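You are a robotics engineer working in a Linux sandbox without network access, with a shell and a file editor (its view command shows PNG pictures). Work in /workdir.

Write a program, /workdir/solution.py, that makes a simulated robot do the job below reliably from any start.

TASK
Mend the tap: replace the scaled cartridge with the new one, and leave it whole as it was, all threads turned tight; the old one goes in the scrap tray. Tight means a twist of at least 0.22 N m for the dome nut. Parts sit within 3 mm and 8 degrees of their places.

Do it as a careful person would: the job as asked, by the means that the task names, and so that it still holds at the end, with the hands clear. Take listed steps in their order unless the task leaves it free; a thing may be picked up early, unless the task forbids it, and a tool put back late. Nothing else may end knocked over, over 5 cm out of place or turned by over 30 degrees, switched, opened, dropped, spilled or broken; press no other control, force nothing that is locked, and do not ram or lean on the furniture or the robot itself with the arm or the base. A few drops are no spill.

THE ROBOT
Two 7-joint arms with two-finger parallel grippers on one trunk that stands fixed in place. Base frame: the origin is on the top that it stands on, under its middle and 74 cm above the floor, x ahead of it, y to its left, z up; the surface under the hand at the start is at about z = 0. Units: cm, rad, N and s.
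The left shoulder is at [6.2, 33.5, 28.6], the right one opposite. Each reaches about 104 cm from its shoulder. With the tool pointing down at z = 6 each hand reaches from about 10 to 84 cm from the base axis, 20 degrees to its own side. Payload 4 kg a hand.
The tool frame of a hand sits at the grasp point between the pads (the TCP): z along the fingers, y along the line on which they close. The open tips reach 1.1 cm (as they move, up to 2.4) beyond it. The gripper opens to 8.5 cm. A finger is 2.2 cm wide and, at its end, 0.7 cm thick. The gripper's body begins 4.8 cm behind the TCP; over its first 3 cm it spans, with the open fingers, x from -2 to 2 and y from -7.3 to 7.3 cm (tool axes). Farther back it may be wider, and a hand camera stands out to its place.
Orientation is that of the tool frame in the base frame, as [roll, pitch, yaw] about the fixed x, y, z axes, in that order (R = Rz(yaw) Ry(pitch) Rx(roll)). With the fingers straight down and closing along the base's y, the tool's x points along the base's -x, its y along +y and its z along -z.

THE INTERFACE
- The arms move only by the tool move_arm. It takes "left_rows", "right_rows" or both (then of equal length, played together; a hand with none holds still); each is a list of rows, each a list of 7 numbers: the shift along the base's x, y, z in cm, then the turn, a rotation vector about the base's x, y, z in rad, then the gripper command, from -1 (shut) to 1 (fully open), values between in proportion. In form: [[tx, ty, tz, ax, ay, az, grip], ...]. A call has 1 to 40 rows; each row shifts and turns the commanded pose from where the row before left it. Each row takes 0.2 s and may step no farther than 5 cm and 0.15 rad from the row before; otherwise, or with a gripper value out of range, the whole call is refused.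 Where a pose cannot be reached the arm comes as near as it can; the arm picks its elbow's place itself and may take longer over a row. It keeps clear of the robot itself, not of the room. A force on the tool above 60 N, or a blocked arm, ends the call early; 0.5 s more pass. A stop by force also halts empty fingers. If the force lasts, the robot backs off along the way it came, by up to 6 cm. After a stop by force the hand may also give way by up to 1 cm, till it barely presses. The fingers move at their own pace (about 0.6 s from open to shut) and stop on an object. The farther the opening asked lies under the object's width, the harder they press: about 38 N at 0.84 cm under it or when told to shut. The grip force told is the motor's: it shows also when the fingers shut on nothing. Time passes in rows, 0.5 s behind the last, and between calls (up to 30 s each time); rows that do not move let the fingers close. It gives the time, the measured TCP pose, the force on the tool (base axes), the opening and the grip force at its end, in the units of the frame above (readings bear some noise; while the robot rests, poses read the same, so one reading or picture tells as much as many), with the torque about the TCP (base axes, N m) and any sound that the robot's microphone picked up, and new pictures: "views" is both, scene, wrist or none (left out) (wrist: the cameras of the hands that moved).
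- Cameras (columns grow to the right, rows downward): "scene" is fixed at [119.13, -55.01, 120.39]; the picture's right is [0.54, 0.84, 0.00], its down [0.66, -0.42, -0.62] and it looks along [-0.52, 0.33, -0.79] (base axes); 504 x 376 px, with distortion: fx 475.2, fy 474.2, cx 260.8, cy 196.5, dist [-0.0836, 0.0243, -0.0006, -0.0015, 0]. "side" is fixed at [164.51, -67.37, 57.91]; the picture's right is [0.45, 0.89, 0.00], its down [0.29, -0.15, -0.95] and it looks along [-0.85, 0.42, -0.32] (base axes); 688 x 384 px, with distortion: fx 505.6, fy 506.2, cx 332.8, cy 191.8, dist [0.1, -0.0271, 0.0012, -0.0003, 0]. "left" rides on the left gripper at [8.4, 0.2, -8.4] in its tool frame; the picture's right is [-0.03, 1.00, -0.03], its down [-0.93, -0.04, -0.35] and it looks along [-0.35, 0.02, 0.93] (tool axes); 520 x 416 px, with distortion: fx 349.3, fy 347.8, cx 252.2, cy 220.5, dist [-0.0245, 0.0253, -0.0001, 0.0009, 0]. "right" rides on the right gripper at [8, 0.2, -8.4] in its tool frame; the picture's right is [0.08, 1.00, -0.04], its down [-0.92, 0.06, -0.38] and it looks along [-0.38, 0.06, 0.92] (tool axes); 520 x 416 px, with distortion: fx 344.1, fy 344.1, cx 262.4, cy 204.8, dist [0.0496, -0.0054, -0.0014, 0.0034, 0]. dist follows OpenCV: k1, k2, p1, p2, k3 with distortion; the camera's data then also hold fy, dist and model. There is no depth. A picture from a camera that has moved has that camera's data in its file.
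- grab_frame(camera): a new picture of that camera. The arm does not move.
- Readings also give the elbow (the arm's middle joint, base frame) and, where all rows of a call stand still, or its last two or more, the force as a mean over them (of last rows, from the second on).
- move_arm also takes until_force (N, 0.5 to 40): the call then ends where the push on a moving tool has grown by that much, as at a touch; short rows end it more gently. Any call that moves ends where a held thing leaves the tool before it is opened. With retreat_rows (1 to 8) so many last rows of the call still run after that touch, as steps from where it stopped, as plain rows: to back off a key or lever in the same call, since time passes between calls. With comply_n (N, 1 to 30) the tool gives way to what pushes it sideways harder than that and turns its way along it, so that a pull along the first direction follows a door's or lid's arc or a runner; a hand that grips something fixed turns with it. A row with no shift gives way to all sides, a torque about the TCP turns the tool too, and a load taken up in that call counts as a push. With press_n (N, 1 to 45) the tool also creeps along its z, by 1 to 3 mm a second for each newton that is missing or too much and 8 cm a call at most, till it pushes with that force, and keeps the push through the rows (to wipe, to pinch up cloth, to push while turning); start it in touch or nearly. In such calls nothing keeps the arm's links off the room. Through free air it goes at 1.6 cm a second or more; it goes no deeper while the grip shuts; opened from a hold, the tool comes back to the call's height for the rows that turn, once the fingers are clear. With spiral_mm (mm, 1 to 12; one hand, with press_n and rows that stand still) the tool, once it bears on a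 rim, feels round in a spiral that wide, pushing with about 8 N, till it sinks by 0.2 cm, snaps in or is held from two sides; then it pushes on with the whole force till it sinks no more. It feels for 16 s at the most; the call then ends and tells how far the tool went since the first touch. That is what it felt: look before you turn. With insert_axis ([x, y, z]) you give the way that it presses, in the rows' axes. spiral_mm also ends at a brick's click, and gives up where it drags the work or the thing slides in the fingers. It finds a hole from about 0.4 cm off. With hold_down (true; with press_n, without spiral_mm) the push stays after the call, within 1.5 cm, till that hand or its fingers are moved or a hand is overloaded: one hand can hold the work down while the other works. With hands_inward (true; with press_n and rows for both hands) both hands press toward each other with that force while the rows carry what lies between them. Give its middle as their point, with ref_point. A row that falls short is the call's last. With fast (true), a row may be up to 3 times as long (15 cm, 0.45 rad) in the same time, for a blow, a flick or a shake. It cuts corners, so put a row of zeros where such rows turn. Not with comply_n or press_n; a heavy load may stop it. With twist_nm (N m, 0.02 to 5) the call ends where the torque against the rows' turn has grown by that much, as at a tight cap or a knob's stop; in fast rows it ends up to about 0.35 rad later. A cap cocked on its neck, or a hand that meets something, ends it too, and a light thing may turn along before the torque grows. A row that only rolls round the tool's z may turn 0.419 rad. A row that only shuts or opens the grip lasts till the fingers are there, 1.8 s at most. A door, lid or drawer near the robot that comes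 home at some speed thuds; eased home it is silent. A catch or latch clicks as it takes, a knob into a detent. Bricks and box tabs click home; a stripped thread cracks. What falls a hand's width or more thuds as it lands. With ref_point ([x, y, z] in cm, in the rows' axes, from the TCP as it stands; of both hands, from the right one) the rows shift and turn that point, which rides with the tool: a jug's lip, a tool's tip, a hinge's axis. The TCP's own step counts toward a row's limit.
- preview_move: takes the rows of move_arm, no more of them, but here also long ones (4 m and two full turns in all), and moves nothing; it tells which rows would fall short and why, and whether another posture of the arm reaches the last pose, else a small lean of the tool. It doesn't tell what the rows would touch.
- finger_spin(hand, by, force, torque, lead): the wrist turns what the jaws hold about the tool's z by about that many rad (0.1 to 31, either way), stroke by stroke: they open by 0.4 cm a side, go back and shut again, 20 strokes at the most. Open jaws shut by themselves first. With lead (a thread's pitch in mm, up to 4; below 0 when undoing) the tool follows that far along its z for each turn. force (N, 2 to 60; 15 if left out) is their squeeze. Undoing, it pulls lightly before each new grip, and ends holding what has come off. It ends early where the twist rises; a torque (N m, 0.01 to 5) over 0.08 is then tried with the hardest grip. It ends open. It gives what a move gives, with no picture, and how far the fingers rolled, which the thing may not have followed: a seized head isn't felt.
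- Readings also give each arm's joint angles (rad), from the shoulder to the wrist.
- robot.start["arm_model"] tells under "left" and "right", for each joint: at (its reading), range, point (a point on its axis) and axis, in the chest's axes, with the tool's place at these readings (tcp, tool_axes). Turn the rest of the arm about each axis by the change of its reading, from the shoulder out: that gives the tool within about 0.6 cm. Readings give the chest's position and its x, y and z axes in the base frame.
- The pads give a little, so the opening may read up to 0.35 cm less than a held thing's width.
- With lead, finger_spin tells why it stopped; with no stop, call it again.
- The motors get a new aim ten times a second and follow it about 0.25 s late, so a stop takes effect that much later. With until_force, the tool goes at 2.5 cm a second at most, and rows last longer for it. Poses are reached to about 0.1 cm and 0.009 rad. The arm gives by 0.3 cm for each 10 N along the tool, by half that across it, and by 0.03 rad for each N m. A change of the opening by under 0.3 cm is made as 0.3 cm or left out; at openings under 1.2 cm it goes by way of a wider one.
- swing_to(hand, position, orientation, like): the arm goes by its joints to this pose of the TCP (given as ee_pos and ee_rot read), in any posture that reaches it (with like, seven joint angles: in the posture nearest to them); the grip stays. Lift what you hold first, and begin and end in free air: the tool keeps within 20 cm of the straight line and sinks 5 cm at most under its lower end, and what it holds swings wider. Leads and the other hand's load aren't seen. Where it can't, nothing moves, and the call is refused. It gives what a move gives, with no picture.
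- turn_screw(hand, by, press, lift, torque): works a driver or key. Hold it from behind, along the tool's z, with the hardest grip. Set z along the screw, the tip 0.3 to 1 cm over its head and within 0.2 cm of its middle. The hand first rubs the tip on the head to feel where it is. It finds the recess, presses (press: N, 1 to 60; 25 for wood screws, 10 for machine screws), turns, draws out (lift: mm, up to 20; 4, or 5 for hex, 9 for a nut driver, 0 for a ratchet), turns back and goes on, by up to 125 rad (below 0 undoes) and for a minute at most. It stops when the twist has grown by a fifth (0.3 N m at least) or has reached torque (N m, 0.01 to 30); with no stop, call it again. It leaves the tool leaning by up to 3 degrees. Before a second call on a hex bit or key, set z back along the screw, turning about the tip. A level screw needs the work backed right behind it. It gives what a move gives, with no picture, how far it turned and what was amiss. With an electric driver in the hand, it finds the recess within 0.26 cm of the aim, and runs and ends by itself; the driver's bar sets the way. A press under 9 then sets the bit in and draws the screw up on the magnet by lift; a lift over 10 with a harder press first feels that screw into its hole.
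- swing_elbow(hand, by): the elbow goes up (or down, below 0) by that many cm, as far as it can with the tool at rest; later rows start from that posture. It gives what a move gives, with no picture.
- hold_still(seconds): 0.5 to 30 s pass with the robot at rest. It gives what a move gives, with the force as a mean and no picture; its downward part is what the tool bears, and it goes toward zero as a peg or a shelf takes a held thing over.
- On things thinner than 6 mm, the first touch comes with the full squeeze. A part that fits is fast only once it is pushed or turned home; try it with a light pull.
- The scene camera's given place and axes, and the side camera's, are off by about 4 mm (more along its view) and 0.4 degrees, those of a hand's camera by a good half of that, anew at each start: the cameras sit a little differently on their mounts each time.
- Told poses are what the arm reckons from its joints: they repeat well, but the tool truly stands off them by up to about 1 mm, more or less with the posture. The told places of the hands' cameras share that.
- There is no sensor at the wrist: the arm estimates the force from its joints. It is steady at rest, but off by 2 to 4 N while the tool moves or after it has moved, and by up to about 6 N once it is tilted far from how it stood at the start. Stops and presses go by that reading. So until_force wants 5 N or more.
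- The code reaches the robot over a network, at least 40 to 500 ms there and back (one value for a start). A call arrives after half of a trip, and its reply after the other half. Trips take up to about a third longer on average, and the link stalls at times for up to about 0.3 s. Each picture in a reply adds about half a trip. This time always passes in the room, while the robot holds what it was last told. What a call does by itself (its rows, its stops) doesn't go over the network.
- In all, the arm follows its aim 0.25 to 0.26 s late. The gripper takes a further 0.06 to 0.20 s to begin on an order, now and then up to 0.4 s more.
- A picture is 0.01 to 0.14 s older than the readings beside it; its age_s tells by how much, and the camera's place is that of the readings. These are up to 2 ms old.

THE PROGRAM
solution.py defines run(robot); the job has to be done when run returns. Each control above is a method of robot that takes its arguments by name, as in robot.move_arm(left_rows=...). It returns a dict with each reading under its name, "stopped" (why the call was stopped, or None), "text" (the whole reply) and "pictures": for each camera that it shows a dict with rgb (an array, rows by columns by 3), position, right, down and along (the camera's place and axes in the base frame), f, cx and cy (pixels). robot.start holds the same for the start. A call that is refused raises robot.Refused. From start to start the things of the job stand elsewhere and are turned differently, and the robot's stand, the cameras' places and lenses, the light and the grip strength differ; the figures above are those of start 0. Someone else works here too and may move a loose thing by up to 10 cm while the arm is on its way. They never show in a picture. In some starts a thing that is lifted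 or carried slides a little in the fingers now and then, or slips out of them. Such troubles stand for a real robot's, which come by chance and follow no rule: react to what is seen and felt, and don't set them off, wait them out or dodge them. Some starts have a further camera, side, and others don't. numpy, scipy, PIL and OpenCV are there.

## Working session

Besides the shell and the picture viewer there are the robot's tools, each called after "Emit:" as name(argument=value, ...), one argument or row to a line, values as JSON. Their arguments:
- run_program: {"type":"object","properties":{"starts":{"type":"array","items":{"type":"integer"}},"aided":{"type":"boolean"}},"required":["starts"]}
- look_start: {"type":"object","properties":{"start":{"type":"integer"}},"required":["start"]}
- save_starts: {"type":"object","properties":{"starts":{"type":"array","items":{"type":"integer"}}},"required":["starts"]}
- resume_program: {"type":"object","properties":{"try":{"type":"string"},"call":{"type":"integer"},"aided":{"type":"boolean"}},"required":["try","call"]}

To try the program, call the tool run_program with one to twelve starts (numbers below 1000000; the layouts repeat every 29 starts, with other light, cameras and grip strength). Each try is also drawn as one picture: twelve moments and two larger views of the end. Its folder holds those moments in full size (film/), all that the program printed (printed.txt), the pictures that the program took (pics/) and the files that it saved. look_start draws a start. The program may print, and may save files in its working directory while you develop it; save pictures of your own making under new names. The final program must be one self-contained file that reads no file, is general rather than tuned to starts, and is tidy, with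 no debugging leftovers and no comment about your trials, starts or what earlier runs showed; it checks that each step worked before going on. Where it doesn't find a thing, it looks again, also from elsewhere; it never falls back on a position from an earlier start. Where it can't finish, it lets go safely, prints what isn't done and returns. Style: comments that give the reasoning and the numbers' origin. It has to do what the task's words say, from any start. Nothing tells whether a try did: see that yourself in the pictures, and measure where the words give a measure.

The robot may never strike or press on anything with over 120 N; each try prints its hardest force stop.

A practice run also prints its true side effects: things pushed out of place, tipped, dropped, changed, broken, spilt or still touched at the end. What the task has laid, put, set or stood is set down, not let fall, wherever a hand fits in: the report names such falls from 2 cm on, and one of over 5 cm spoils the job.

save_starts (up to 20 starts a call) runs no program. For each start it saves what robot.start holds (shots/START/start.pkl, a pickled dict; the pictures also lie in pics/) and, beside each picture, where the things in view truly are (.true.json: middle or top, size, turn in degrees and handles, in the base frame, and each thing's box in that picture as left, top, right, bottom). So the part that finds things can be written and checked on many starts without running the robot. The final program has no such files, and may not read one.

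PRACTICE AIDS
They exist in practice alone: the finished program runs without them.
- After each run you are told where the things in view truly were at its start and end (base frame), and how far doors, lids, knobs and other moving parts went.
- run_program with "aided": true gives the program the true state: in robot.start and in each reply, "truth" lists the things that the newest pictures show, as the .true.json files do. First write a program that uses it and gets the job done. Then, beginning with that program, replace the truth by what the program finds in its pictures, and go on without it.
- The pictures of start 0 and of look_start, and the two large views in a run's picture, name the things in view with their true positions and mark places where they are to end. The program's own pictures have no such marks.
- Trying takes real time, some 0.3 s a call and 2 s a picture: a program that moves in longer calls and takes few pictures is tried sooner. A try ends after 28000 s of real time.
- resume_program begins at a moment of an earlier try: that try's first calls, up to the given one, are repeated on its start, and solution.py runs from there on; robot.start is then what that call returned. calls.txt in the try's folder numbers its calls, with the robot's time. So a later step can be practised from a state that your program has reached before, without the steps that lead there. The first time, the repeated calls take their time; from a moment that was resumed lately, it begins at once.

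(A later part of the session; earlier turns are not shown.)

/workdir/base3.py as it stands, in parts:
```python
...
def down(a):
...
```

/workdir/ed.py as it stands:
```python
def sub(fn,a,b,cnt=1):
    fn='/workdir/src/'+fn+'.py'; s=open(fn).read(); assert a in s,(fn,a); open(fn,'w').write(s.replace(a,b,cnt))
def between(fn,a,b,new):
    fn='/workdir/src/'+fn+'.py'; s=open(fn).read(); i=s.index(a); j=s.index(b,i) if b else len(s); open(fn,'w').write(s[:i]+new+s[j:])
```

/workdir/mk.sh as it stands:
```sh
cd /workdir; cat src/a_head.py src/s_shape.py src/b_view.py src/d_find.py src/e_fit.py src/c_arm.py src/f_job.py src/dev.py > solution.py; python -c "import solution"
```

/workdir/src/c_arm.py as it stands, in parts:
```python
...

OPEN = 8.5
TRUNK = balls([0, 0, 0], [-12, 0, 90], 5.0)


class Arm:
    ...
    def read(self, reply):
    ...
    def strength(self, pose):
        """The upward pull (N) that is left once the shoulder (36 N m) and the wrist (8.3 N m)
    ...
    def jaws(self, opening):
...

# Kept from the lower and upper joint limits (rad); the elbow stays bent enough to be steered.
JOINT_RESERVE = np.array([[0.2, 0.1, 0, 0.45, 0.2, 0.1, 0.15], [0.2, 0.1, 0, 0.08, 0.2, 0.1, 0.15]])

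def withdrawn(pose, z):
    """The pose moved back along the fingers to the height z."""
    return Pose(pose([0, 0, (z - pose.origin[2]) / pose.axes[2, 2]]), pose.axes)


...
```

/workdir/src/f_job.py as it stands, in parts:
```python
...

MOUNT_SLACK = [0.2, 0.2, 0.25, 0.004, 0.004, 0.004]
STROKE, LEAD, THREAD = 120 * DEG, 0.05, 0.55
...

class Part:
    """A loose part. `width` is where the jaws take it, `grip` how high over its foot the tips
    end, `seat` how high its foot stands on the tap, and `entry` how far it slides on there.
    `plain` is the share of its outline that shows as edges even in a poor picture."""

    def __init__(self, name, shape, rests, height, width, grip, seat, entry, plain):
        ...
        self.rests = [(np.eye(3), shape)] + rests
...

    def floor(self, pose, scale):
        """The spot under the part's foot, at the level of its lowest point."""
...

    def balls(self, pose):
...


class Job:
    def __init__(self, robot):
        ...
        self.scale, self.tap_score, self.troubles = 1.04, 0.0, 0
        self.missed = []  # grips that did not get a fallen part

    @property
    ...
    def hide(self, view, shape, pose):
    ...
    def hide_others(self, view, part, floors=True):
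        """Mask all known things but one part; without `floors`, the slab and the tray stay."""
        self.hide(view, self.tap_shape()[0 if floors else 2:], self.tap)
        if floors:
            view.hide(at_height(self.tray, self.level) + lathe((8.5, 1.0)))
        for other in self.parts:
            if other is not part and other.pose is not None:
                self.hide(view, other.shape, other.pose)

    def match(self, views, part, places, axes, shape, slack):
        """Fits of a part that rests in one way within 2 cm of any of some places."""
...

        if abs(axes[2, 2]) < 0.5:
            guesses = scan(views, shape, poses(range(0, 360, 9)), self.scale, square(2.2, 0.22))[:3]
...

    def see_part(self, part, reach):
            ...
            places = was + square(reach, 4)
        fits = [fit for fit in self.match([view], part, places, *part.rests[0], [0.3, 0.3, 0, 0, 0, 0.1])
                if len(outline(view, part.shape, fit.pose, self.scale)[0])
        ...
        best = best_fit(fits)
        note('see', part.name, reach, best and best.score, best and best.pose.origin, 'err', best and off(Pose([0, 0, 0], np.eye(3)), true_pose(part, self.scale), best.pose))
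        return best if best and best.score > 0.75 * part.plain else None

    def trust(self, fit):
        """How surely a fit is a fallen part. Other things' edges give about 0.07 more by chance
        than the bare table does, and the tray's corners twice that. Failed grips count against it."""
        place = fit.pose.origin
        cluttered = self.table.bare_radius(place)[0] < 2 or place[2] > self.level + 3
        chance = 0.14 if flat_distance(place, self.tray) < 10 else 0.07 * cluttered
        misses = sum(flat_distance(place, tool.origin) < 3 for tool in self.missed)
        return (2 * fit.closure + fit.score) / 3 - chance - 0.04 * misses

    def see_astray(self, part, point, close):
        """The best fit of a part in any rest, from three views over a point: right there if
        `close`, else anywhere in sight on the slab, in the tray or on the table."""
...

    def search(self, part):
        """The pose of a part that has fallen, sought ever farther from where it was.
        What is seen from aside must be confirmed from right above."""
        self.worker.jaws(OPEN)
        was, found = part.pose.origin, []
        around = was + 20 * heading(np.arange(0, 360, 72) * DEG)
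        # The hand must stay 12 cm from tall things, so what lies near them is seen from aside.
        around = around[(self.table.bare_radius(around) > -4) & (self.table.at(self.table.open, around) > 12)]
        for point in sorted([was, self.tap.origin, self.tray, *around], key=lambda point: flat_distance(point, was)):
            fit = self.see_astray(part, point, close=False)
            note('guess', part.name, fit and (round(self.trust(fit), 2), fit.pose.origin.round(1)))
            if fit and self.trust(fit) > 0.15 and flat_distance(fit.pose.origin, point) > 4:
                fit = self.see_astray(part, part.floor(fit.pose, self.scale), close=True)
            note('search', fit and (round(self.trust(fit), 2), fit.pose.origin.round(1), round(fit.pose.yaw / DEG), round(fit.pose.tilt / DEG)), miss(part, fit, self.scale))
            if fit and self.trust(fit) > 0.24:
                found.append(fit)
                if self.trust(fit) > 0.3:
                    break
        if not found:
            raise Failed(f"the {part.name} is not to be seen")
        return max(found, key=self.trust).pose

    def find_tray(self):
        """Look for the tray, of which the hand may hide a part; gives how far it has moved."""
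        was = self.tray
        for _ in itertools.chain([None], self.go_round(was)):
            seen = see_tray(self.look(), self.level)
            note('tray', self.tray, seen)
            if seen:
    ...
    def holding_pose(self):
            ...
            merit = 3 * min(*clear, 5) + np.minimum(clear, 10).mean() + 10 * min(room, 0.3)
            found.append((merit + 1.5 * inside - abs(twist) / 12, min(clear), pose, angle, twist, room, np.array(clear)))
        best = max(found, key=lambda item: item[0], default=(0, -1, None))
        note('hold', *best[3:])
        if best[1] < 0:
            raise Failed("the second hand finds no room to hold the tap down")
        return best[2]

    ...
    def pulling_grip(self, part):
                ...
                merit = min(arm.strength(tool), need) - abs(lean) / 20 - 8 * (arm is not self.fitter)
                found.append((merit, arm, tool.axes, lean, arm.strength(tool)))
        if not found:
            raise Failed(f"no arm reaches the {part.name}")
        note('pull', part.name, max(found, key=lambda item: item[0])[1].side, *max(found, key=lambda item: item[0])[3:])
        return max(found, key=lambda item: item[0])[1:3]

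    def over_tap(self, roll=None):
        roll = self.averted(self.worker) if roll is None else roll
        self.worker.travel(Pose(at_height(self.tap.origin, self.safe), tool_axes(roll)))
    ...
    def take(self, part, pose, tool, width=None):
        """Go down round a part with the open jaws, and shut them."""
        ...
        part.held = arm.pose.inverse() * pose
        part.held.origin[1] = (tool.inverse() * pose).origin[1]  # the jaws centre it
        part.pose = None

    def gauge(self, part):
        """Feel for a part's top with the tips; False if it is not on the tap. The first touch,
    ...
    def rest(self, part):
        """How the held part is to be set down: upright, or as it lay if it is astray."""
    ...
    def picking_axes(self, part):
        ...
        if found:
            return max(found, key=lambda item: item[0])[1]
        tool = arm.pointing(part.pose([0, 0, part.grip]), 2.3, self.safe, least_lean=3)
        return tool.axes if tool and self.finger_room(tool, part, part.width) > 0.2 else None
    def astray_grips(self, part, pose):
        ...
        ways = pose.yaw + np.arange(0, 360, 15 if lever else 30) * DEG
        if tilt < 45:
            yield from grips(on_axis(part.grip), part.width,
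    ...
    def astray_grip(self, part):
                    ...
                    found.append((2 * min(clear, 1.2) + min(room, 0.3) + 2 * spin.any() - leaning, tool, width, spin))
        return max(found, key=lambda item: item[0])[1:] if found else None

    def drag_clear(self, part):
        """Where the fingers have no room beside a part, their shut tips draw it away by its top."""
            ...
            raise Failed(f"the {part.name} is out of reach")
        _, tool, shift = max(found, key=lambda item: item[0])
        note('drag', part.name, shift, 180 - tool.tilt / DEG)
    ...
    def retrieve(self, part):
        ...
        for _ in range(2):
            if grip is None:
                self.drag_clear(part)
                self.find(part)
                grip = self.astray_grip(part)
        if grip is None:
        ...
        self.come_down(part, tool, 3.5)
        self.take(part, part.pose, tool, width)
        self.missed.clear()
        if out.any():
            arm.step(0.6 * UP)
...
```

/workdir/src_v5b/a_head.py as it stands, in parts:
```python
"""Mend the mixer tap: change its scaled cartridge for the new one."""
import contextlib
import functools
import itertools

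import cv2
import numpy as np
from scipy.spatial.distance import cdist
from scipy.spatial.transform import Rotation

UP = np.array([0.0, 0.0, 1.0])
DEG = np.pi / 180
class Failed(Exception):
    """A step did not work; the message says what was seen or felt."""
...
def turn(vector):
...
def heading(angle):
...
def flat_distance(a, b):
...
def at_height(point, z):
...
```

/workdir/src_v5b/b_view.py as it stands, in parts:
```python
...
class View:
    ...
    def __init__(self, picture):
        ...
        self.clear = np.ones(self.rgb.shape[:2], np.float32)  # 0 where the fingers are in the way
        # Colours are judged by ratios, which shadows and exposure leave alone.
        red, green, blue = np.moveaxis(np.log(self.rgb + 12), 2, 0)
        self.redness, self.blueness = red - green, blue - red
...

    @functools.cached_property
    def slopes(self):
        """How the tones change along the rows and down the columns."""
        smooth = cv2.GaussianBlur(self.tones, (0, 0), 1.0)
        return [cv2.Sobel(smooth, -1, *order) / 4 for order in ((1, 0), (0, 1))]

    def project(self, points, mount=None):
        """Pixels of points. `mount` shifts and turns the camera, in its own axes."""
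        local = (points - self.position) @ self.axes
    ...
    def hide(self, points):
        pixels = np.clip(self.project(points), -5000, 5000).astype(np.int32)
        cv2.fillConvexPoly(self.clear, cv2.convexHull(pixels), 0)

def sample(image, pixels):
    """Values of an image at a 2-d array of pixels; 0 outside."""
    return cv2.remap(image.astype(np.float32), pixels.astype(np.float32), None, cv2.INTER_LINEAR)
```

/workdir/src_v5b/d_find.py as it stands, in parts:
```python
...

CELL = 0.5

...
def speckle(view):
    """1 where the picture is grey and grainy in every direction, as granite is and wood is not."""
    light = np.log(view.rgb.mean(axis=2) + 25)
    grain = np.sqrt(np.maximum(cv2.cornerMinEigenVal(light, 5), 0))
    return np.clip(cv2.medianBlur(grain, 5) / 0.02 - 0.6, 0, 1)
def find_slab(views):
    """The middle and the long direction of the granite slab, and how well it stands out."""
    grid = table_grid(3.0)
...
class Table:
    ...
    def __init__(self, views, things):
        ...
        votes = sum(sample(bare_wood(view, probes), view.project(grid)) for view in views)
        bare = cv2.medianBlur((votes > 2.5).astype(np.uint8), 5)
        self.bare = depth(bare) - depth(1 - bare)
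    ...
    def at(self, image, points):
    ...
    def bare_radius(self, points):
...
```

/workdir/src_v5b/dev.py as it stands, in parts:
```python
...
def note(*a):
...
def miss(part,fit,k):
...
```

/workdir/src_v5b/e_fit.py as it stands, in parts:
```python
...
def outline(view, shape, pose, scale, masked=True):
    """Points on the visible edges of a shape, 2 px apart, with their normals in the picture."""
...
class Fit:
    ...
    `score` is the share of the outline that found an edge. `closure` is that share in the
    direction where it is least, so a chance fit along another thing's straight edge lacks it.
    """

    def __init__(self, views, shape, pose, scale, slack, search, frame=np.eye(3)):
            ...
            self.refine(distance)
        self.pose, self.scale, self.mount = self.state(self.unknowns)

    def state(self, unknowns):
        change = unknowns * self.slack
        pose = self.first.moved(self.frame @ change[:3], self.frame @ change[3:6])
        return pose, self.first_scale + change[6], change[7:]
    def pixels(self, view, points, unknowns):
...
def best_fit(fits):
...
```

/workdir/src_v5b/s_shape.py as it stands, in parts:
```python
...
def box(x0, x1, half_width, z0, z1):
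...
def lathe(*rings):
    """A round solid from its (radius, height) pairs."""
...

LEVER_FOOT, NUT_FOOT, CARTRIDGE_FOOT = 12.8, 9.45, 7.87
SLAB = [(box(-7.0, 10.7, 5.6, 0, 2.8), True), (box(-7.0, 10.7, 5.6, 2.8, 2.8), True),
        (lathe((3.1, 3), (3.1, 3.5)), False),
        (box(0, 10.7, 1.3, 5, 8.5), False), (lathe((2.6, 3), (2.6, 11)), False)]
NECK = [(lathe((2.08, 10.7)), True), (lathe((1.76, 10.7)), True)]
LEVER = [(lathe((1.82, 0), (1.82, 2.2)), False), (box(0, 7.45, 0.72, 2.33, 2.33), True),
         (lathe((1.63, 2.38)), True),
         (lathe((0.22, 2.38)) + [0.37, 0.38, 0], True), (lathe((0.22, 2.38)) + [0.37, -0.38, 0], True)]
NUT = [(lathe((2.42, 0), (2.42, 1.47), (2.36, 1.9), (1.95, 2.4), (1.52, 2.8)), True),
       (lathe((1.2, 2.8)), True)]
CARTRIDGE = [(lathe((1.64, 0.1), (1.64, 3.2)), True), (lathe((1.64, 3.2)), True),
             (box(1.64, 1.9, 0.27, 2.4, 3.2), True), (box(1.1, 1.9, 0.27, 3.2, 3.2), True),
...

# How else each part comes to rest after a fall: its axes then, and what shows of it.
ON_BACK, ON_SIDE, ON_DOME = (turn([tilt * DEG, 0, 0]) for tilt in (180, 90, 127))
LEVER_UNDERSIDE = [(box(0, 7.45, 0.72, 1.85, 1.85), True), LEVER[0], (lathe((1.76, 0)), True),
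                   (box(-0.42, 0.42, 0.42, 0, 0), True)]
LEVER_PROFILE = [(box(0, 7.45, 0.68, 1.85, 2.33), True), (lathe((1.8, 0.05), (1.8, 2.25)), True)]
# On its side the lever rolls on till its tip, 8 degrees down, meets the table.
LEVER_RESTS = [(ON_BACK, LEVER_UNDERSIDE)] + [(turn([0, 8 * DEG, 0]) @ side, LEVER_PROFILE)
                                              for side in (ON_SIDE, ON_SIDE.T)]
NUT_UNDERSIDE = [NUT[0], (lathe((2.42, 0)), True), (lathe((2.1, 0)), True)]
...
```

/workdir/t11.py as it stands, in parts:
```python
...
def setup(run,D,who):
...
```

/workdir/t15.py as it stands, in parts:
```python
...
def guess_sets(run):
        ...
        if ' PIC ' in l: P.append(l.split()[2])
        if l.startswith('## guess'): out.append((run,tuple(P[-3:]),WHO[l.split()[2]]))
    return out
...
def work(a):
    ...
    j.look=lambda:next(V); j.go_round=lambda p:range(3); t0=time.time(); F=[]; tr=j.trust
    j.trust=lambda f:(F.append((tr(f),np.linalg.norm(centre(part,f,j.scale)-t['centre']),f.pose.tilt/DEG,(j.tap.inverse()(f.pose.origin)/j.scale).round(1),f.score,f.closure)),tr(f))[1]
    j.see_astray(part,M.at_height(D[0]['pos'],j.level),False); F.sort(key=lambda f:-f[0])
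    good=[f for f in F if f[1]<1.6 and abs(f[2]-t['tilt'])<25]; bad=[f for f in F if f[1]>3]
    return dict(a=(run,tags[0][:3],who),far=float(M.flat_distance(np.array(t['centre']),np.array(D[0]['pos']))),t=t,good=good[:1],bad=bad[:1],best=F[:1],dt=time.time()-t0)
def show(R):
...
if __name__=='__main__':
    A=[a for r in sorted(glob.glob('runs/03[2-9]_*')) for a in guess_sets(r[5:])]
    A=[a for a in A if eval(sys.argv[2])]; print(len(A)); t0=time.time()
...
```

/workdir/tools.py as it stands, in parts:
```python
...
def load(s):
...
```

```bash
cd /workdir && python - <<'EOF'
from ed import *
sub('b_view','cv2.remap(image.astype(np.float32), pixels.astype(np.float32), None','cv2.remap(np.asarray(image, np.float32), pixels.astype(np.float32), None')
sub('f_job','if abs(axes[2, 2]) < 0.5:','if abs(axes[2, 2]) < 0.95:')
sub('s_shape','''LEVER_RESTS = [(ON_BACK, LEVER_UNDERSIDE)] + [(turn([0, 8 * DEG, 0]) @ side, LEVER_PROFILE)
                                              for side in (ON_SIDE, ON_SIDE.T)]''','''# With its hub on the slab's edge and its tip on the table, it leans by about 45 degrees.
LEVER_RESTS = [(ON_BACK, LEVER_UNDERSIDE), (turn([0, 45 * DEG, 0]), LEVER)] + [
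    (turn([0, 8 * DEG, 0]) @ side, LEVER_PROFILE) for side in (ON_SIDE, ON_SIDE.T)]''')
sub('f_job','''        if floors:
            view.hide(at_height(self.tray, self.level) + lathe((8.5, 1.0)))
''','''        if floors:
            view.hide(at_height(self.tray, self.level) + lathe((8.5, 1.0)))
        else:
            corners = self.tap(self.scale * SLAB[0][0])
            for corner, along in itertools.product(range(8), (1, 2, 4)):
                view.hide(corners[[corner, corner ^ along]][:, None] + box(-0.1, 0.1, 0.1, -0.1, 0.1))
''')
sub('f_job','''"""Mask all known things but one part; without `floors`, the slab and the tray stay."""''','''"""Mask all known things but one part; without `floors`, the tray and the slab's faces stay."""''')
sub('b_view','''pixels = np.clip(self.project(points), -5000, 5000).astype(np.int32)
        cv2.fill''','''pixels = np.clip(self.project(points), -5000, 5000).astype(np.int32).reshape(-1, 2)
        cv2.fill''')
sub('f_job','if tilt < 45:','if tilt < 60:')
EOF
sh mk.sh; (OMP_NUM_THREADS=1 nohup python t15.py /tmp/a1.pkl "a[2]=='lever' and a[0] in ('033_start13','033_start1','033_start5','033_start23')" > /tmp/a1.log 2>&1 &) ; sleep 5; echo started
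```

```text
started
```

```bash
cd /workdir && for i in $(seq 57); do pgrep -f t15.py >/dev/null || break; sleep 10; done; cat /tmp/a1.log
```

```text
35
```

```bash
cd /workdir && for i in $(seq 57); do [ -f /tmp/a1.pkl ] && break; sleep 10; done; cat /tmp/a1.log; python -c "
from t15 import *; show(pickle.load(open('/tmp/a1.pkl','rb')))"
```

```text
35
798.7912650108337
033_start1 017 lever far22 z0.5 t0 GOOD 0.24 BAD 0.22 t2 [6.8 3.4 2.9] MID 0.31
033_start1 026 lever far11 z0.5 t180 GOOD 0.34 BAD 0.16 t88 [18.5 29.   1.8] 
033_start1 032 lever far12 z0.5 t180 GOOD 0.41 BAD 0.23 t46 [-8.9 17.6  3.6] 
033_start1 038 lever far18 z0.5 t180 GOOD 0.50 BAD 0.24 t177 [19.6 22.   2.2] 
033_start1 044 lever far8 z0.5 t180 GOOD 0.38 BAD 0.26 t86 [-31.7   6.9   1.8] 
033_start1 050 lever far3 z0.5 t180 GOOD 0.29 BAD 0.30 t92 [0.1 3.3 4.7] 
033_start1 053 lever far12 z0.5 t180 GOOD 0.40 BAD 0.20 t46 [-8.8 17.6  3.6] 
033_start1 059 lever far19 z0.5 t180 GOOD 0.51 BAD 0.25 t2 [-4.7  8.4 -0. ] 
033_start1 065 lever far21 z0.5 t180 GOOD 0.47 BAD 0.22 t49 [3.9 2.6 6.5] 
033_start1 071 lever far17 z0.5 t180 GOOD 0.45 BAD 0.27 t3 [-3.2 11.1  0. ] 
033_start1 077 lever far41 z0.5 t180 GOOD BAD 0.19 t87 [25.5 25.4  1.8] 
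033_start1 084 lever far3 z0.5 t180 GOOD 0.42 BAD 0.25 t98 [-32.5   5.6   1.8] 
033_start1 088 lever far4 z0.9 t90 GOOD 0.38 BAD 0.16 t89 [-32.9   5.4   1.8] 
033_start1 092 lever far9 z0.5 t180 GOOD 0.43 BAD 0.19 t96 [-32.7   5.5   1.8] 
033_start1 098 lever far3 z0.5 t180 GOOD 0.40 BAD 0.17 t176 [-13.   18.6   2.2] 
033_start13 020 lever far2 z2.8 t47 GOOD 0.22 BAD 0.29 t179 [-1.3  2.3  5.1] 
033_start13 026 lever far8 z2.8 t47 GOOD 0.21 BAD 0.35 t93 [2.1 3.2 4.7] 
033_start13 029 lever far8 z2.8 t47 GOOD 0.23 BAD 0.38 t90 [0.6 3.3 4.7] 
033_start13 035 lever far8 z2.8 t47 GOOD 0.20 BAD 0.34 t88 [2.1 3.6 4.7] 
033_start13 042 lever far7 z2.8 t47 GOOD 0.21 BAD 0.36 t91 [0.5 3.3 4.7] 
033_start13 046 lever far7 z2.8 t47 GOOD 0.20 BAD 0.32 t90 [1.2 3.8 4.7] 
033_start5 020 lever far14 z1.1 t0 GOOD 0.56 BAD 0.23 t46 [ 7.5 -2.   6.5] 
033_start5 034 lever far5 z1.1 t180 GOOD 0.49 BAD 0.45 t175 [6.4 9.3 2.2] 
033_start5 040 lever far3 z1.1 t180 GOOD 0.44 BAD 0.40 t173 [6.4 9.3 2.1] 
033_start5 044 lever far3 z1.4 t90 GOOD 0.42 BAD 0.23 t90 [12.2 16.2  1.7] 
033_start5 048 lever far3 z1.1 t0 GOOD 0.48 BAD 0.19 t89 [12.6 -5.2  1.8] 
033_start5 061 lever far28 z1.1 t180 GOOD 0.23 BAD 0.22 t85 [12.4 24.9  1.8] MID 0.25
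033_start5 067 lever far29 z1.1 t180 GOOD BAD 0.31 t88 [1.3 3.2 4.7] 
033_start5 070 lever far37 z1.1 t180 GOOD BAD 0.26 t178 [-1.  -2.   5.1] 
033_start5 076 lever far41 z1.1 t180 GOOD BAD 0.16 t90 [26.2 -5.6  1.8] 
033_start5 079 lever far14 z1.1 t180 GOOD 0.56 BAD 0.35 t92 [ 5.4 40.7  1.8] 
033_start5 085 lever far3 z1.1 t180 GOOD 0.45 BAD 0.13 t96 [-7.5 40.1  1.7] 
033_start5 089 lever far3 z1.1 t180 GOOD 0.37 BAD 0.17 t89 [12.5 -5.1  1.8] 
033_start5 093 lever far3 z1.4 t90 GOOD 0.44 BAD 0.23 t91 [11.2 14.2  1.7] 
033_start5 097 lever far3 z1.1 t0 GOOD 0.52 BAD 0.18 t89 [12.5 -5.1  1.8] 
```

```bash
cd /workdir && cat > /tmp/p.py <<'EOF'
import sys; sys.path.insert(0,'/workdir')
from t15 import *
import cv2
run,tags,who=guess_sets('033_start13')[2]
C={d['tag']:d for d in rp2(run,'search')}; D=[C[t] for t in tags]
j,part,t=setup(run,D,who); V=[d['v'] for d in D]
for v in V: j.hide_others(v,part,floors=False)
sl=[0.3,0.3,0.1,0.1,0.1,0.1]
bad=max([f for rest in part.rests for f in j.match(V,part,[j.tap(j.scale*np.array([2,3.7,2.9]))],*rest,sl)],key=lambda f:f.score+2*f.closure)
hub=np.array(t['centre'])-2.5*M.heading(t['yaw']*DEG)
good=max(j.match(V,part,[M.at_height(hub,j.level)],*part.rests[2],sl),key=lambda f:f.score+2*f.closure)
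print(bad.score,bad.closure,good.score,good.closure,good.pose.origin,good.pose.tilt/DEG,good.pose.yaw/DEG,t)
I=[]
for v in V:
    im=(v.rgb*(0.6+0.4*v.clear[...,None])).astype(np.uint8).copy()
    for f,c in((bad,(255,0,0)),(good,(0,255,0))):
        p,_=M.outline(v,f.shape,f.pose,j.scale)
        for x,y in v.project(f.pose(p*j.scale)).round().astype(int): cv2.circle(im,(x,y),0,c,-1)
    I.append(im)
cv2.imwrite('/workdir/v/fp1.png',np.hstack(I)[...,::-1])
EOF
python /tmp/p.py
```

```text
0.38218247926020155 0.35696790517827354 0.36192198364633493 0.2811534327617642 [53.43725238 20.10536989  3.3671144 ] 45.370371237787545 -81.34206250901404 {'name': 'tap lever', 'centre': [53.9, 17.2, 2.8], 'size': [10.0, 3.9, 2.5], 'yaw': -83.0, 'tilt': 47, 'foot_top_z': [-1.8, 7.3]}
```

View /workdir/v/fp1.png

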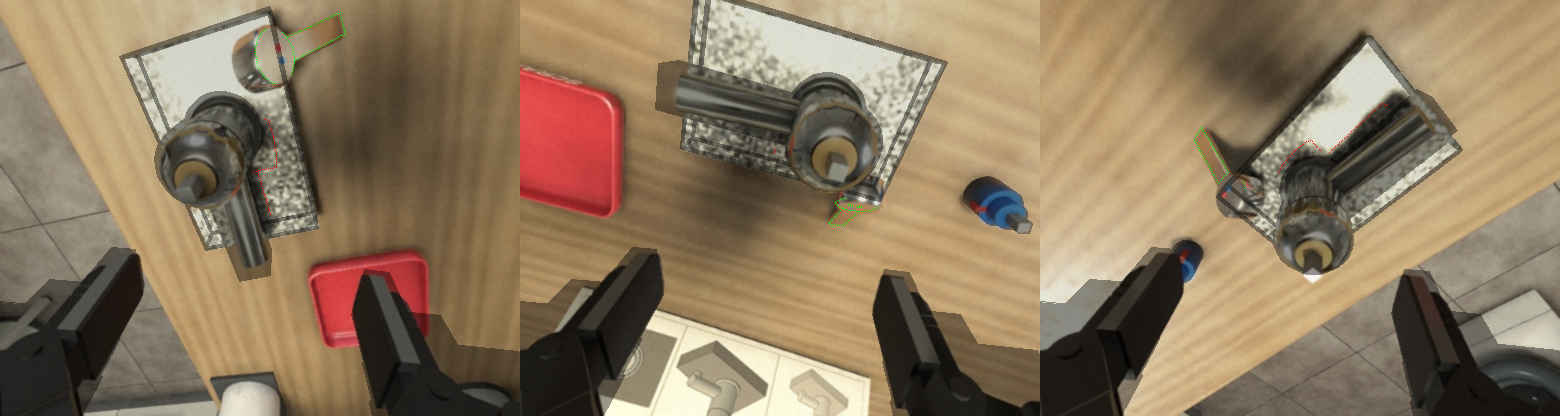

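```bash
cd /workdir && python - <<'EOF'
from ed import *
sub('s_shape','(turn([0, 45 * DEG, 0]), LEVER)]','(turn([0, 45 * DEG, 0]), LEVER_PROFILE[1:] + LEVER[1:])]')
sub('e_fit','''    def state(self, unknowns):''','''    @functools.cached_property
    def shown(self):
        """The share of the outline that nothing hides."""
        seen, whole = (sum(len(outline(view, self.shape, self.pose, self.scale, masked)[0]) for view in self.views)
                       for masked in (True, False))
        return seen / max(whole, 1)

    def state(self, unknowns):''')
between('f_job','''        fits = [fit for fit in self.match([view], part, places, *part.rests[0]''','''        note('see',''','''        fits = self.match([view], part, places, *part.rests[0], [0.3, 0.3, 0, 0, 0, 0.1])
        best = best_fit(fit for fit in fits if fit.shown > 0.7)
''')
s=open('t15.py').read()
s=s.replace("f.score,f.closure))","f.score,f.closure,f.shown))").replace("best=F[:1],","best=F[:1],F=F,")
s=s.replace("if l.startswith('## guess')","if l.startswith('## guess') or (run[:3]=='030' and l.startswith('## search'))").replace("WHO[l.split()[2]]","WHO.get(l.split()[2],'lever')").replace("'runs/03[2-9]_*'","'runs/03[0-9]_*'")
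open('t15.py','w').write(s)
EOF
sh mk.sh; grep "## " runs/030_start18/log.txt | grep -i "search\|guess\|astray" | head -5 | cut -c1-150; python -c "
from t15 import *
import collections
for r in sorted(glob.glob('runs/03[0-9]_*')):
    g=guess_sets(r[5:])
    if g: print(r[5:],' '.join(t[0][:3]+w[:2] for _,t,w in g))"
```

```text
## astray lever [np.float64(0.23), np.float64(0.39), np.float64(0.29), np.float64(0.31)]
## astray lever [np.float64(0.22), np.float64(0.23), np.float64(0.22), np.float64(0.18)]
## search lever 0.39 [15.8, -15.67, 1.71] (np.float64(0.23), array([ 14.5, -16.1,   1.7]), -102, 176)
## astray lever [np.float64(0.32), np.float64(0.24), np.float64(0.44), np.float64(0.48)]
## astray lever [np.float64(0.16), np.float64(0.21), np.float64(0.41), np.float64(0.41)]
030_start16 035ne 041ne 048ne
030_start18 020le 026le 056le 063le 070le 077le 083le
030_start28 050le 056le 063le 073le
032_start0 020le 034le 040le 047le 054le 061le 068le 075le
032_start1 025nu 031nu 038nu 045nu 055nu 061nu 068nu 075nu 081nu 092ne 098ne 105ne 112ne 119ne 126ne 133ne 140ne 147ne 154ne 161ne 168ne 175ne 183ne
032_start10 020le 026le 032le 039le 045le 052le 059le 066le
032_start11 025nu 039nu 053nu 059nu 066nu 073nu
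032_start19 025nu 031nu 038nu 045nu 051nu 058nu 069nu 075nu 082nu 089nu
032_start22 020le 026le 032le 039le 046le 056le 062le 069le 075le 082le
032_start24 025nu 031nu 037nu 043nu 049nu 066nu 072nu 078nu 084nu 090nu 107nu 113nu 119nu 125nu 131nu
032_start3 020le 026le 032le 035le 041le 047le 053le 059le 072ne 078ne 085ne 091ne 098ne 105ne 112ne
032_start4 025nu 034nu 040nu 047nu 054nu 067nu 078nu
032_start6 020le 031le 037le 044le 051le 061le 067le 073le 079le 085le 091le
032_start7 020le 026le 033le 040le 046le 052le
032_start8 025nu 036nu 047nu 053nu 060nu 067nu 081ne 087ne 094ne 101ne 108ne
033_start1 017le 026le 032le 038le 044le 050le 053le 059le 065le 071le 077le 084le 088le 092le 098le
033_start13 020le 026le 029le 035le 042le 046le 056ne 059ne 063ne 068ne 075ne 079ne
033_start18 023nu
033_start23 025nu 031nu 035nu 039nu 046nu 049nu 053nu 058nu 069nu 075nu 079nu 086nu 090nu
033_start5 020le 034le 040le 044le 048le 061le 067le 070le 076le 079le 085le 089le 093le 097le
033_start7 025nu 031nu 037nu 043nu 049nu 055nu 058nu 064nu 070nu 076nu 083nu 086nu 092nu 098nu 104nu 110nu 117nu 123nu 129nu 132nu 138nu 144nu
033_start9 024nu 044nu
```

```bash
cd /workdir && rm -f /tmp/a2.pkl; (OMP_NUM_THREADS=1 nohup python t15.py /tmp/a2.pkl "a[2]!='new' and (a[0] in ('030_start18','030_start28','032_start6','032_start3','032_start10','032_start7','033_start13','033_start23','032_start24','032_start19') or a[0]=='033_start7' and int(a[1][0][:3])<80 or a[0]=='032_start1' and int(a[1][0][:3])<50 or a[0]=='033_start1' and int(a[1][0][:3])<51 or a[0]=='033_start5' and 60<int(a[1][0][:3])<80)" > /tmp/a2.log 2>&1 &) ; sleep 575; cat /tmp/a2.log
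```

```text
113
```

```bash
for i in $(seq 400); do [ -f /tmp/a2.pkl ] && break; sleep 10; done; cat /tmp/a2.log
```

```text
Still running in the background as job /tmp/bash_jobs.1000/88f7d7a41778 (pid 10139).
```

```bash
cd /workdir && python - <<'EOF'
from ed import *
sub('a_head','''"""Mend the mixer tap: change its scaled cartridge for the new one."""''','''"""Mend the mixer tap: change its scaled cartridge for the new one.

One arm works while the other holds the loose tap down. The lever is pulled off, the dome nut
unscrewed, and the old cartridge drawn out and set in the tray; then the new cartridge, the nut and
the lever go back on. Places come from laying the parts' outlines on the edges in the hands'
pictures. Each step is checked by touch, by the jaws' opening or by another look, and a part that
falls is sought, set upright and taken again.

Lengths are in cm, angles in rad, forces in N and twists in N m.
"""''')
sub('s_shape','''LEVER_FOOT, NUT_FOOT, CARTRIDGE_FOOT = 12.8, 9.45, 7.87
SLAB =''','''# A shape is a list of convex pieces, each as (corners, crisp). Later pieces hide earlier ones. Only
# crisp ones give edges: a chrome wall mirrors what is round it and so shows none. The sizes are
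# measured on the tap; all of them grow or shrink together by some percent, which is fitted as
# `scale`. Each origin is on the column's axis at the thing's foot, with x toward the spout.
LEVER_FOOT, NUT_FOOT, CARTRIDGE_FOOT = 12.8, 9.45, 7.87  # heights in the whole tap
# The granite slab and its top face; the flange, the spout and the column.
SLAB =''')
sub('s_shape','''NECK = [(lathe((2.08, 10.7)), True), (lathe((1.76, 10.7)), True)]
''','''NECK = [(lathe((2.08, 10.7)), True), (lathe((1.76, 10.7)), True)]  # the open column's rim
# The hub, the arm, the hub's top, and its red and blue dots.
''')
sub('s_shape','''NUT = [(lathe''','''# The dome and the hole in it.
NUT = [(lathe''')
sub('s_shape','''CARTRIDGE = [(lathe''','''# The body, the key, the collar and the square stem, each followed by its top face.
CARTRIDGE = [(lathe''')
sub('s_shape','''# How else each part comes to rest after a fall: its axes then, and what shows of it.
''','''# How else each part comes to rest after a fall: its axes then, and what shows of it.
# The nut's flank slopes by 53 degrees, so it can lie on that too.
''')
sub('b_view','''        # Colours are judged by ratios, which shadows and exposure leave alone.
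''','''        # Colours are judged by ratios, which shadows and exposure leave alone; what is added
        # keeps the grain of dark pixels out of them.
''')
sub('d_find','CELL = 0.5','CELL = 0.5  # of the maps of the table')
sub('d_find','''    light = np.log(view.rgb.mean(axis=2) + 25)
''','''    light = np.log(view.rgb.mean(axis=2) + 25)
''')
sub('d_find','''"""1 where the picture is grey and grainy in every direction, as granite is and wood is not."""''','''"""1 where the picture is grainy in every direction, as granite is and wood is not."""''')
sub('d_find','''"""The middle and the long direction of the granite slab, and how well it stands out."""''','''"""How well the granite slab (about 19 by 12) stands out, its middle and its long direction.
    Only its outer 3 cm count, as the tap hides the rest."""''')
sub('d_find','''        bare = cv2.medianBlur((votes > 2.5)''','''        # A tall thing hides other table in each view; three views of the wood make a cell bare.
        bare = cv2.medianBlur((votes > 2.5)''')
sub('c_arm','''OPEN = 8.5
TRUNK = balls([0, 0, 0], [-12, 0, 90], 5.0)
''','''OPEN = 8.5  # the jaws' widest opening
TRUNK = balls([0, 0, 0], [-12, 0, 90], 5.0)  # the post between the arms
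# Kept from the lower and upper joint limits; the elbow stays bent enough to be steered.
JOINT_RESERVE = np.array([[0.2, 0.1, 0, 0.45, 0.2, 0.1, 0.15], [0.2, 0.1, 0, 0.08, 0.2, 0.1, 0.15]])
''')
between('c_arm','# Kept from the lower and upper joint limits (rad)','def withdrawn','')
between('f_job','MOUNT_SLACK =','class Part:','''# How far a hand's camera may sit from its told place: a good half of 4 mm and of 0.4 degrees.
MOUNT_SLACK = [0.2, 0.2, 0.25, 0.004, 0.004, 0.004]
STROKE = 120 * DEG  # as far as the worker's camera can swing beside the other hand
LEAD = 0.05  # how far the nut rises in a stroke, at a pitch of 1.5 mm
THREAD = 0.55  # how far it stands over its seat when it lies loose on its thread
TIGHT = 0.22  # the twist that the task asks for
HOLD = 35  # the helper's push, which with the tap's weight outdoes the hardest pull (36 N)
PLAY = 1.5  # how much wider than a part the jaws open


''')
# debug-only fields
sub('f_job','min(clear), pose, angle, twist, room, np.array(clear)))','min(clear), pose))')
sub('f_job','''        best = max(found, key=lambda item: item[0], default=(0, -1, None))
        note('hold', *best[3:])
        if best[1] < 0:
            raise Failed("the second hand finds no room to hold the tap down")
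        return best[2]''','''        clear, pose = best_of(found) or (-1, None)
        note('hold', clear)
        if clear < 0:
            raise Failed("the second hand finds no room to hold the tap down")
        return pose''')
sub('f_job','found.append((merit, arm, tool.axes, lean, arm.strength(tool)))','found.append((merit, arm, tool.axes))')
between('f_job',"        note('pull', part.name","\n    def over_tap","        return best_of(found)\n")
sub('f_job','return max(found, key=lambda item: item[0])[1]\n','return best_of(found)[0]\n')
sub('f_job','return max(found, key=lambda item: item[0])[1:] if found else None','return best_of(found)')
sub('f_job','_, tool, shift = max(found, key=lambda item: item[0])','tool, shift = best_of(found)')
sub('f_job','''class Part:''','''def best_of(choices):
    """Of some tuples that begin with a merit, the rest of the best one; None if there are none."""
    return max(choices, key=lambda choice: choice[0])[1:] if choices else None


class Part:''')
EOF
cat > mkfinal.sh <<'EOF'
cd /workdir; cat src/a_head.py src/s_shape.py src/b_view.py src/d_find.py src/e_fit.py src/c_arm.py src/f_job.py | grep -v '^ *note(' | python -c "
import sys,re
s=sys.stdin.read(); s=re.sub(r'\n+(# -{20,})',r'\n\n\n\1',s); open('solution.py','w').write(s.rstrip()+'\n')"
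python -c "import solution"; wc solution.py
EOF
sh mkfinal.sh; awk 'length>120' solution.py | wc -l; sh mk.sh; cat /tmp/a2.log
```

```text
 1885 11362 93928 solution.py
0
113
```

```bash
cd /workdir && cat > /tmp/q.py <<'EOF'
import pickle,numpy as np
R=[r for r in pickle.load(open('/tmp/a2.pkl','rb')) if r]
def ev(f,verbose=False):
    win=n=0; fp=0; G=[];B=[]
    for r in R:
        F=sorted(r['F'],key=lambda x:-f(x)); good=[x for x in F if x[1]<1.6 and (abs(x[2]-r['t']['tilt'])<25 or r['a'][2]=='nut')]; bad=[x for x in F if x[1]>(6.5 if r['a'][2]=='lever' else 3)]
        g=f(good[0]) if good else None; b=f(bad[0]) if bad else 0; B.append(b)
        if r['far']<16 and r['t']['centre'][2]>-3:
            n+=1; win+=bool(good) and g>b; G.append(g or 0)
            if verbose and (not good or g<b+0.03 or g<0.27): print(*r['a'],'far%.0f z%.1f t%s'%(r['far'],r['t']['centre'][2],r['t']['tilt']),'G',*(['%.2f sh%.2f'%(g,good[0][6])] if good else []),'B %.2f sh%.2f t%.0f'%(b,bad[0][6],bad[0][2]),bad[0][3])
        elif verbose and b>0.28: print(*r['a'],'  only B %.2f sh%.2f t%.0f'%(b,bad[0][6],bad[0][2]),bad[0][3])
    print(win,'/',n,'bad>.3',sum(b>.3 for b in B),'bad>.24',sum(b>.24 for b in B),'good>.24',sum(g>.24 for g in G),'good>.3',sum(g>.3 for g in G))
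for k,s in((0,0),(.3,.6),(.5,.5),(.5,.6),(.3,.75),(.8,.5)):
    print(k,s,end=': '); ev(lambda x:x[0]-k*max(0,s-x[6]))
ev(lambda x:x[0]-.5*max(0,.55-x[6]),True)
EOF
python /tmp/q.py
```

```text
0 0: 39 / 51 bad>.3 25 bad>.24 57 good>.24 42 good>.3 40
0.3 0.6: 43 / 51 bad>.3 12 bad>.24 31 good>.24 40 good>.3 36
0.5 0.5: 45 / 51 bad>.3 12 bad>.24 31 good>.24 40 good>.3 36
0.5 0.6: 41 / 51 bad>.3 12 bad>.24 28 good>.24 38 good>.3 36
0.3 0.75: 41 / 51 bad>.3 11 bad>.24 25 good>.24 39 good>.3 34
0.8 0.5: 44 / 51 bad>.3 12 bad>.24 29 good>.24 39 good>.3 36
030_start18 020 lever   only B 0.35 sh0.30 t176 [ 4.8 -7.3  2.2]
030_start18 056 lever   only B 0.31 sh1.00 t92 [33.6 20.9  1.8]
030_start18 070 lever   only B 0.29 sh1.00 t93 [33.6 20.9  1.8]
030_start18 077 lever   only B 0.29 sh1.00 t91 [33.6 20.9  1.8]
032_start10 020 lever   only B 0.30 sh1.00 t5 [-27.6   5.4  -0. ]
032_start10 032 lever   only B 0.29 sh1.00 t5 [-27.7   5.3  -0. ]
032_start19 025 nut far6 z3.6 t180 G 0.24 sh0.40 B 0.15 sh1.00 t90 [ 17.2 -12.    2.4]
032_start19 031 nut far0 z3.6 t180 G 0.26 sh0.30 B 0.27 sh1.00 t127 [ 16.6 -15.2   3. ]
032_start19 045 nut far1 z1.7 t90 G 0.01 sh1.00 B 0.40 sh1.00 t177 [ 7.6 23.8  2.7]
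032_start19 051 nut far9 z1.7 t90 G B 0.48 sh1.00 t175 [ 7.7 23.8  2.6]
032_start3 035 lever   only B 0.31 sh1.00 t86 [ 37.2 -12.9   1.8]
032_start3 047 lever   only B 0.38 sh1.00 t88 [16.7 30.7  1.8]
033_start13 020 lever far2 z2.8 t47 G 0.10 sh0.34 B 0.19 sh0.73 t91 [-15.2 -15.7   1.8]
033_start13 026 lever far8 z2.8 t47 G 0.21 sh0.52 B 0.23 sh1.00 t90 [-12.7 -16.    1.8]
033_start13 029 lever far8 z2.8 t47 G 0.21 sh0.51 B 0.14 sh1.00 t89 [ -8.9 -16.1   1.8]
033_start13 035 lever far8 z2.8 t47 G 0.20 sh0.52 B 0.20 sh1.00 t90 [-12.7 -16.    1.8]
033_start13 042 lever far7 z2.8 t47 G 0.18 sh0.49 B 0.16 sh0.98 t95 [-10.9 -12.6   1.7]
033_start13 046 lever far7 z2.8 t47 G 0.18 sh0.49 B 0.09 sh0.80 t91 [ 11.8 -12.7   1.8]
033_start23 025 nut far7 z18.3 t0 G B 0.51 sh0.96 t179 [ 5.6 16.7  2.8]
033_start23 031 nut   only B 0.43 sh1.00 t174 [ 5.5 16.8  2.6]
033_start23 046 nut far1 z4.0 t0 G 0.12 sh0.02 B 0.28 sh0.57 t132 [ 0.1 24.5  3.1]
033_start23 049 nut far1 z4.0 t0 G 0.05 sh0.03 B 0.27 sh0.81 t133 [-2.4 27.2  3. ]
033_start23 069 nut   only B 0.62 sh0.74 t176 [13.5  0.3  2.6]
033_start23 075 nut   only B 0.53 sh0.79 t177 [13.5  0.3  2.8]
43 / 51 bad>.3 12 bad>.24 29 good>.24 40 good>.3 36
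```

```bash
cd /workdir && python - <<'EOF'
from ed import *
between('f_job','    def trust(self, fit):','    def see_astray','''    def trust(self, fit):
        """How surely a fit is a fallen part. Other things' edges give about 0.07 more by chance
        than the bare table does, and the tray's corners twice that. Failed grips count against
        it, and so does an outline of which less than half shows."""
        place = fit.pose.origin
        cluttered = self.table.bare_radius(place)[0] < 2 or place[2] > self.level + 3
        chance = 0.14 if flat_distance(place, self.tray) < 10 else 0.07 * cluttered
        misses = sum(flat_distance(place, tool.origin) < 3 for tool in self.missed)
        return (2 * fit.closure + fit.score) / 3 - chance - 0.04 * misses - max(0.5 - fit.shown, 0) / 2

''')
between('f_job','    def search(self, part):','    def find_tray','''    def search(self, part):
        """The pose of a part that has fallen, sought ever farther from where it was.
        What is seen from aside must be confirmed from right above."""
        def merit(fit):
            return self.trust(fit) - flat_distance(fit.pose.origin, was) / 500  # few things roll far

        self.worker.jaws(OPEN)
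        if not self.missed:
            self.lost_at = part.pose.origin
        was, found = self.lost_at, []
        around = was + 20 * heading(np.arange(0, 360, 72) * DEG)
        # The hand must stay 12 cm from tall things, so what lies near them is seen from aside.
        around = around[(self.table.bare_radius(around) > -4) & (self.table.at(self.table.open, around) > 12)]
        for point in sorted([was, self.tap.origin, self.tray, *around], key=lambda point: flat_distance(point, was)):
            fit = self.see_astray(part, point, close=False)
            note('guess', part.name, fit and (round(self.trust(fit), 2), fit.pose.origin.round(1)))
            if fit and self.trust(fit) > 0.15 and flat_distance(fit.pose.origin, point) > 4:
                fit = self.see_astray(part, part.floor(fit.pose, self.scale), close=True)
            note('search', fit and (round(self.trust(fit), 2), fit.pose.origin.round(1), round(fit.pose.yaw / DEG), round(fit.pose.tilt / DEG)), miss(part, fit, self.scale))
            if fit and merit(fit) > 0.17:
                found.append(fit)
                if merit(fit) > 0.28:
                    break
        if not found:
            raise Failed(f"the {part.name} is not to be seen")
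        return max(found, key=merit).pose

''')
sub('f_job','''        self.missed = []  # grips that did not get a fallen part
''','''        self.lost_at, self.missed = None, []  # where a part went astray, and the grips that missed it
''')
sub('f_job','''        self.take(part, part.pose, tool, width)
        self.missed.clear()
''','''        self.take(part, part.pose, tool, width)
''')
sub('f_job','''the jaws centre it
        part.pose = None
''','''the jaws centre it
        part.pose = None
        self.missed.clear()
''')
sub('f_job','''            if grip is None:
                self.drag_clear(part)
''','''            if grip is None:
                self.missed.append(part.pose)
                self.drag_clear(part)
''')
EOF
sh mk.sh; cat > /tmp/p.py <<'EOF'
import sys; sys.path.insert(0,'/workdir')
from t15 import *
import cv2
I=[]
for run,n in(('033_start23',4),('032_start3',4)):
    run,tags,who=guess_sets(run)[n]
    C={d['tag']:d for d in rp2(run,'search')}; D=[C[t] for t in tags]
    j,part,t=setup(run,D,who); V=[d['v'] for d in D]
    for v in V: j.hide_others(v,part,floors=False)
    print([p.name for p in j.mounted],[(p.name,p.pose.origin) for p in j.parts if p.pose])
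    row=[]
    for v in V:
        im=(v.rgb*(0.6+0.4*v.clear[...,None])).astype(np.uint8).copy()
        if run=='032_start3': cv2.circle(im,tuple(v.project(j.tap(j.scale*np.array([16.7,30.7,1.8]))).astype(int).tolist()),6,(255,0,0),2)
        row.append(im)
    I.append(np.hstack(row))
cv2.imwrite('/workdir/v/fp2.png',cv2.resize(np.vstack(I)[...,::-1],None,fx=.7,fy=.7,interpolation=cv2.INTER_AREA))
EOF
python /tmp/p.py
```

```text
['old cartridge'] [('lever', array([ 26.01783441, -17.20159905,  -0.4       ])), ('new cartridge', array([ 15.46226534, -12.22342452,  -0.4       ]))]
['old cartridge', 'dome nut'] [('new cartridge', array([72.31302446, 21.82937448, -0.6       ]))]
```

View /workdir/v/fp2.png

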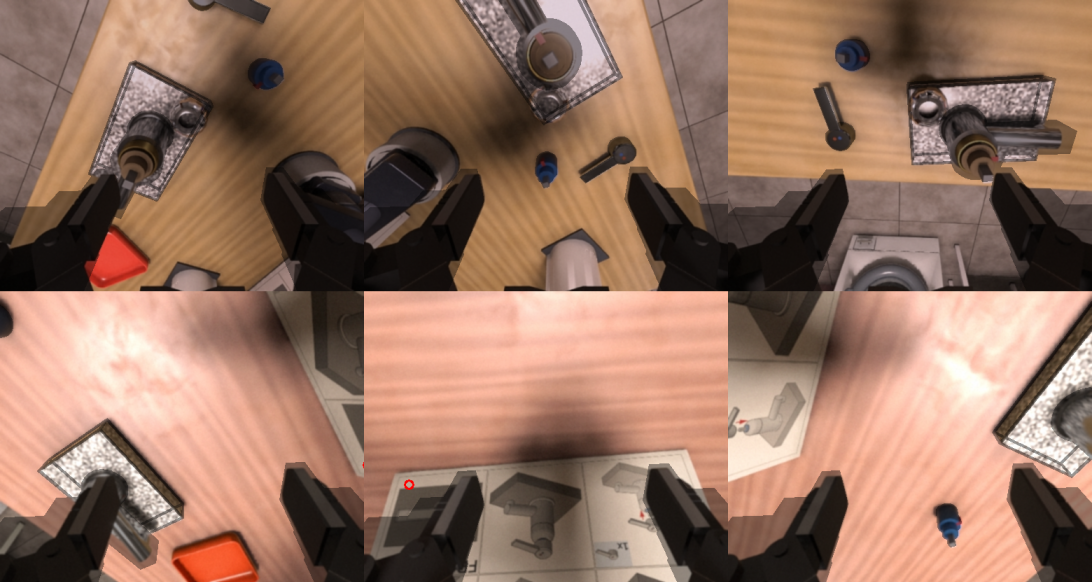

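```bash
cd /workdir && python - <<'EOF'
from ed import *
between('e_fit','    @functools.cached_property\n    def shown','    def state','')
sub('e_fit','''        self.pose, self.scale, self.mount = self.state(self.unknowns)
''','''        self.pose, self.scale, self.mount = self.state(self.unknowns)
        seen, whole = (sum(len(outline(view, shape, self.pose, self.scale, masked)[0]) for view in views)
                       for masked in (True, False))
        self.shown = seen / max(whole, 1)
''')
sub('e_fit','''another thing's straight edge lacks it.
''','''another thing's straight edge lacks it.
    `shown` is the share of the outline that nothing hides.
''')
EOF
sh mk.sh; rm /tmp/a2.pkl; OMP_NUM_THREADS=1 python t15.py /tmp/a2.pkl "a[2]!='new' and (a[0] in ('033_start13','032_start7') or a[0] in ('030_start18','032_start6','032_start3','032_start10','032_start22') and int(a[1][0][:3])<33 or a[0] in ('033_start7','033_start23','032_start19','032_start24','032_start1') and int(a[1][0][:3])<52 or (a[0],a[1][0][:3]) in (('033_start1','050'),('033_start5','067'),('033_start5','070')))"; sed -i 's/.5\*max(0,.55/.5*max(0,.5/' /tmp/q.py; python /tmp/q.py
```

```text
53
Still running in the background as job /tmp/bash_jobs.1000/995e1605b446 (pid 10650).
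```

```bash
cd /workdir && sed -i 's/^for k,s in.*/for k,s in((-.5,.5),(0,0),(.2,.6)):/; s/^ev(lambda x:x\[0\]-.5.*/ev(lambda x:x[0],True)/' /tmp/q.py; python /tmp/q.py
```

```text
-0.5 0.5: 16 / 29 bad>.3 14 bad>.24 34 good>.24 19 good>.3 17
0 0: 22 / 29 bad>.3 5 bad>.24 15 good>.24 19 good>.3 16
0.2 0.6: 22 / 29 bad>.3 5 bad>.24 14 good>.24 18 good>.3 15
030_start18 020 lever   only B 0.37 sh0.30 t176 [ 4.8 -7.3  2.2]
032_start10 020 lever   only B 0.30 sh1.00 t5 [-27.6   5.4  -0. ]
032_start10 032 lever   only B 0.29 sh1.00 t5 [-27.7   5.3  -0. ]
032_start19 045 nut far1 z1.7 t90 G 0.01 sh1.00 B 0.40 sh1.00 t177 [ 7.6 23.8  2.7]
032_start19 051 nut far9 z1.7 t90 G B 0.48 sh1.00 t175 [ 7.7 23.8  2.6]
032_start22 032 lever far11 z0.6 t180 G 0.14 sh0.93 B 0.27 sh1.00 t94 [29.9 -3.6  1.8]
033_start13 020 lever far2 z2.8 t47 G 0.13 sh0.34 B 0.19 sh0.73 t91 [-15.2 -15.7   1.8]
033_start13 026 lever far8 z2.8 t47 G 0.23 sh0.52 B 0.23 sh1.00 t90 [-12.7 -16.    1.8]
033_start13 029 lever far8 z2.8 t47 G 0.23 sh0.51 B 0.22 sh0.19 t90 [0.6 3.3 4.7]
033_start13 035 lever far8 z2.8 t47 G 0.22 sh0.52 B 0.21 sh0.25 t88 [2.1 3.6 4.7]
033_start13 042 lever far7 z2.8 t47 G 0.21 sh0.49 B 0.21 sh0.29 t91 [1.2 3.7 4.7]
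033_start13 046 lever far7 z2.8 t47 G 0.20 sh0.49 B 0.21 sh0.29 t90 [1.2 3.8 4.7]
033_start23 025 nut far7 z18.3 t0 G B 0.51 sh0.96 t179 [ 5.6 16.7  2.8]
033_start23 031 nut   only B 0.43 sh1.00 t174 [ 5.5 16.8  2.6]
033_start23 049 nut far1 z4.0 t0 G 0.27 sh0.40 B 0.27 sh0.81 t133 [-2.4 27.2  3. ]
22 / 29 bad>.3 5 bad>.24 15 good>.24 19 good>.3 16
```

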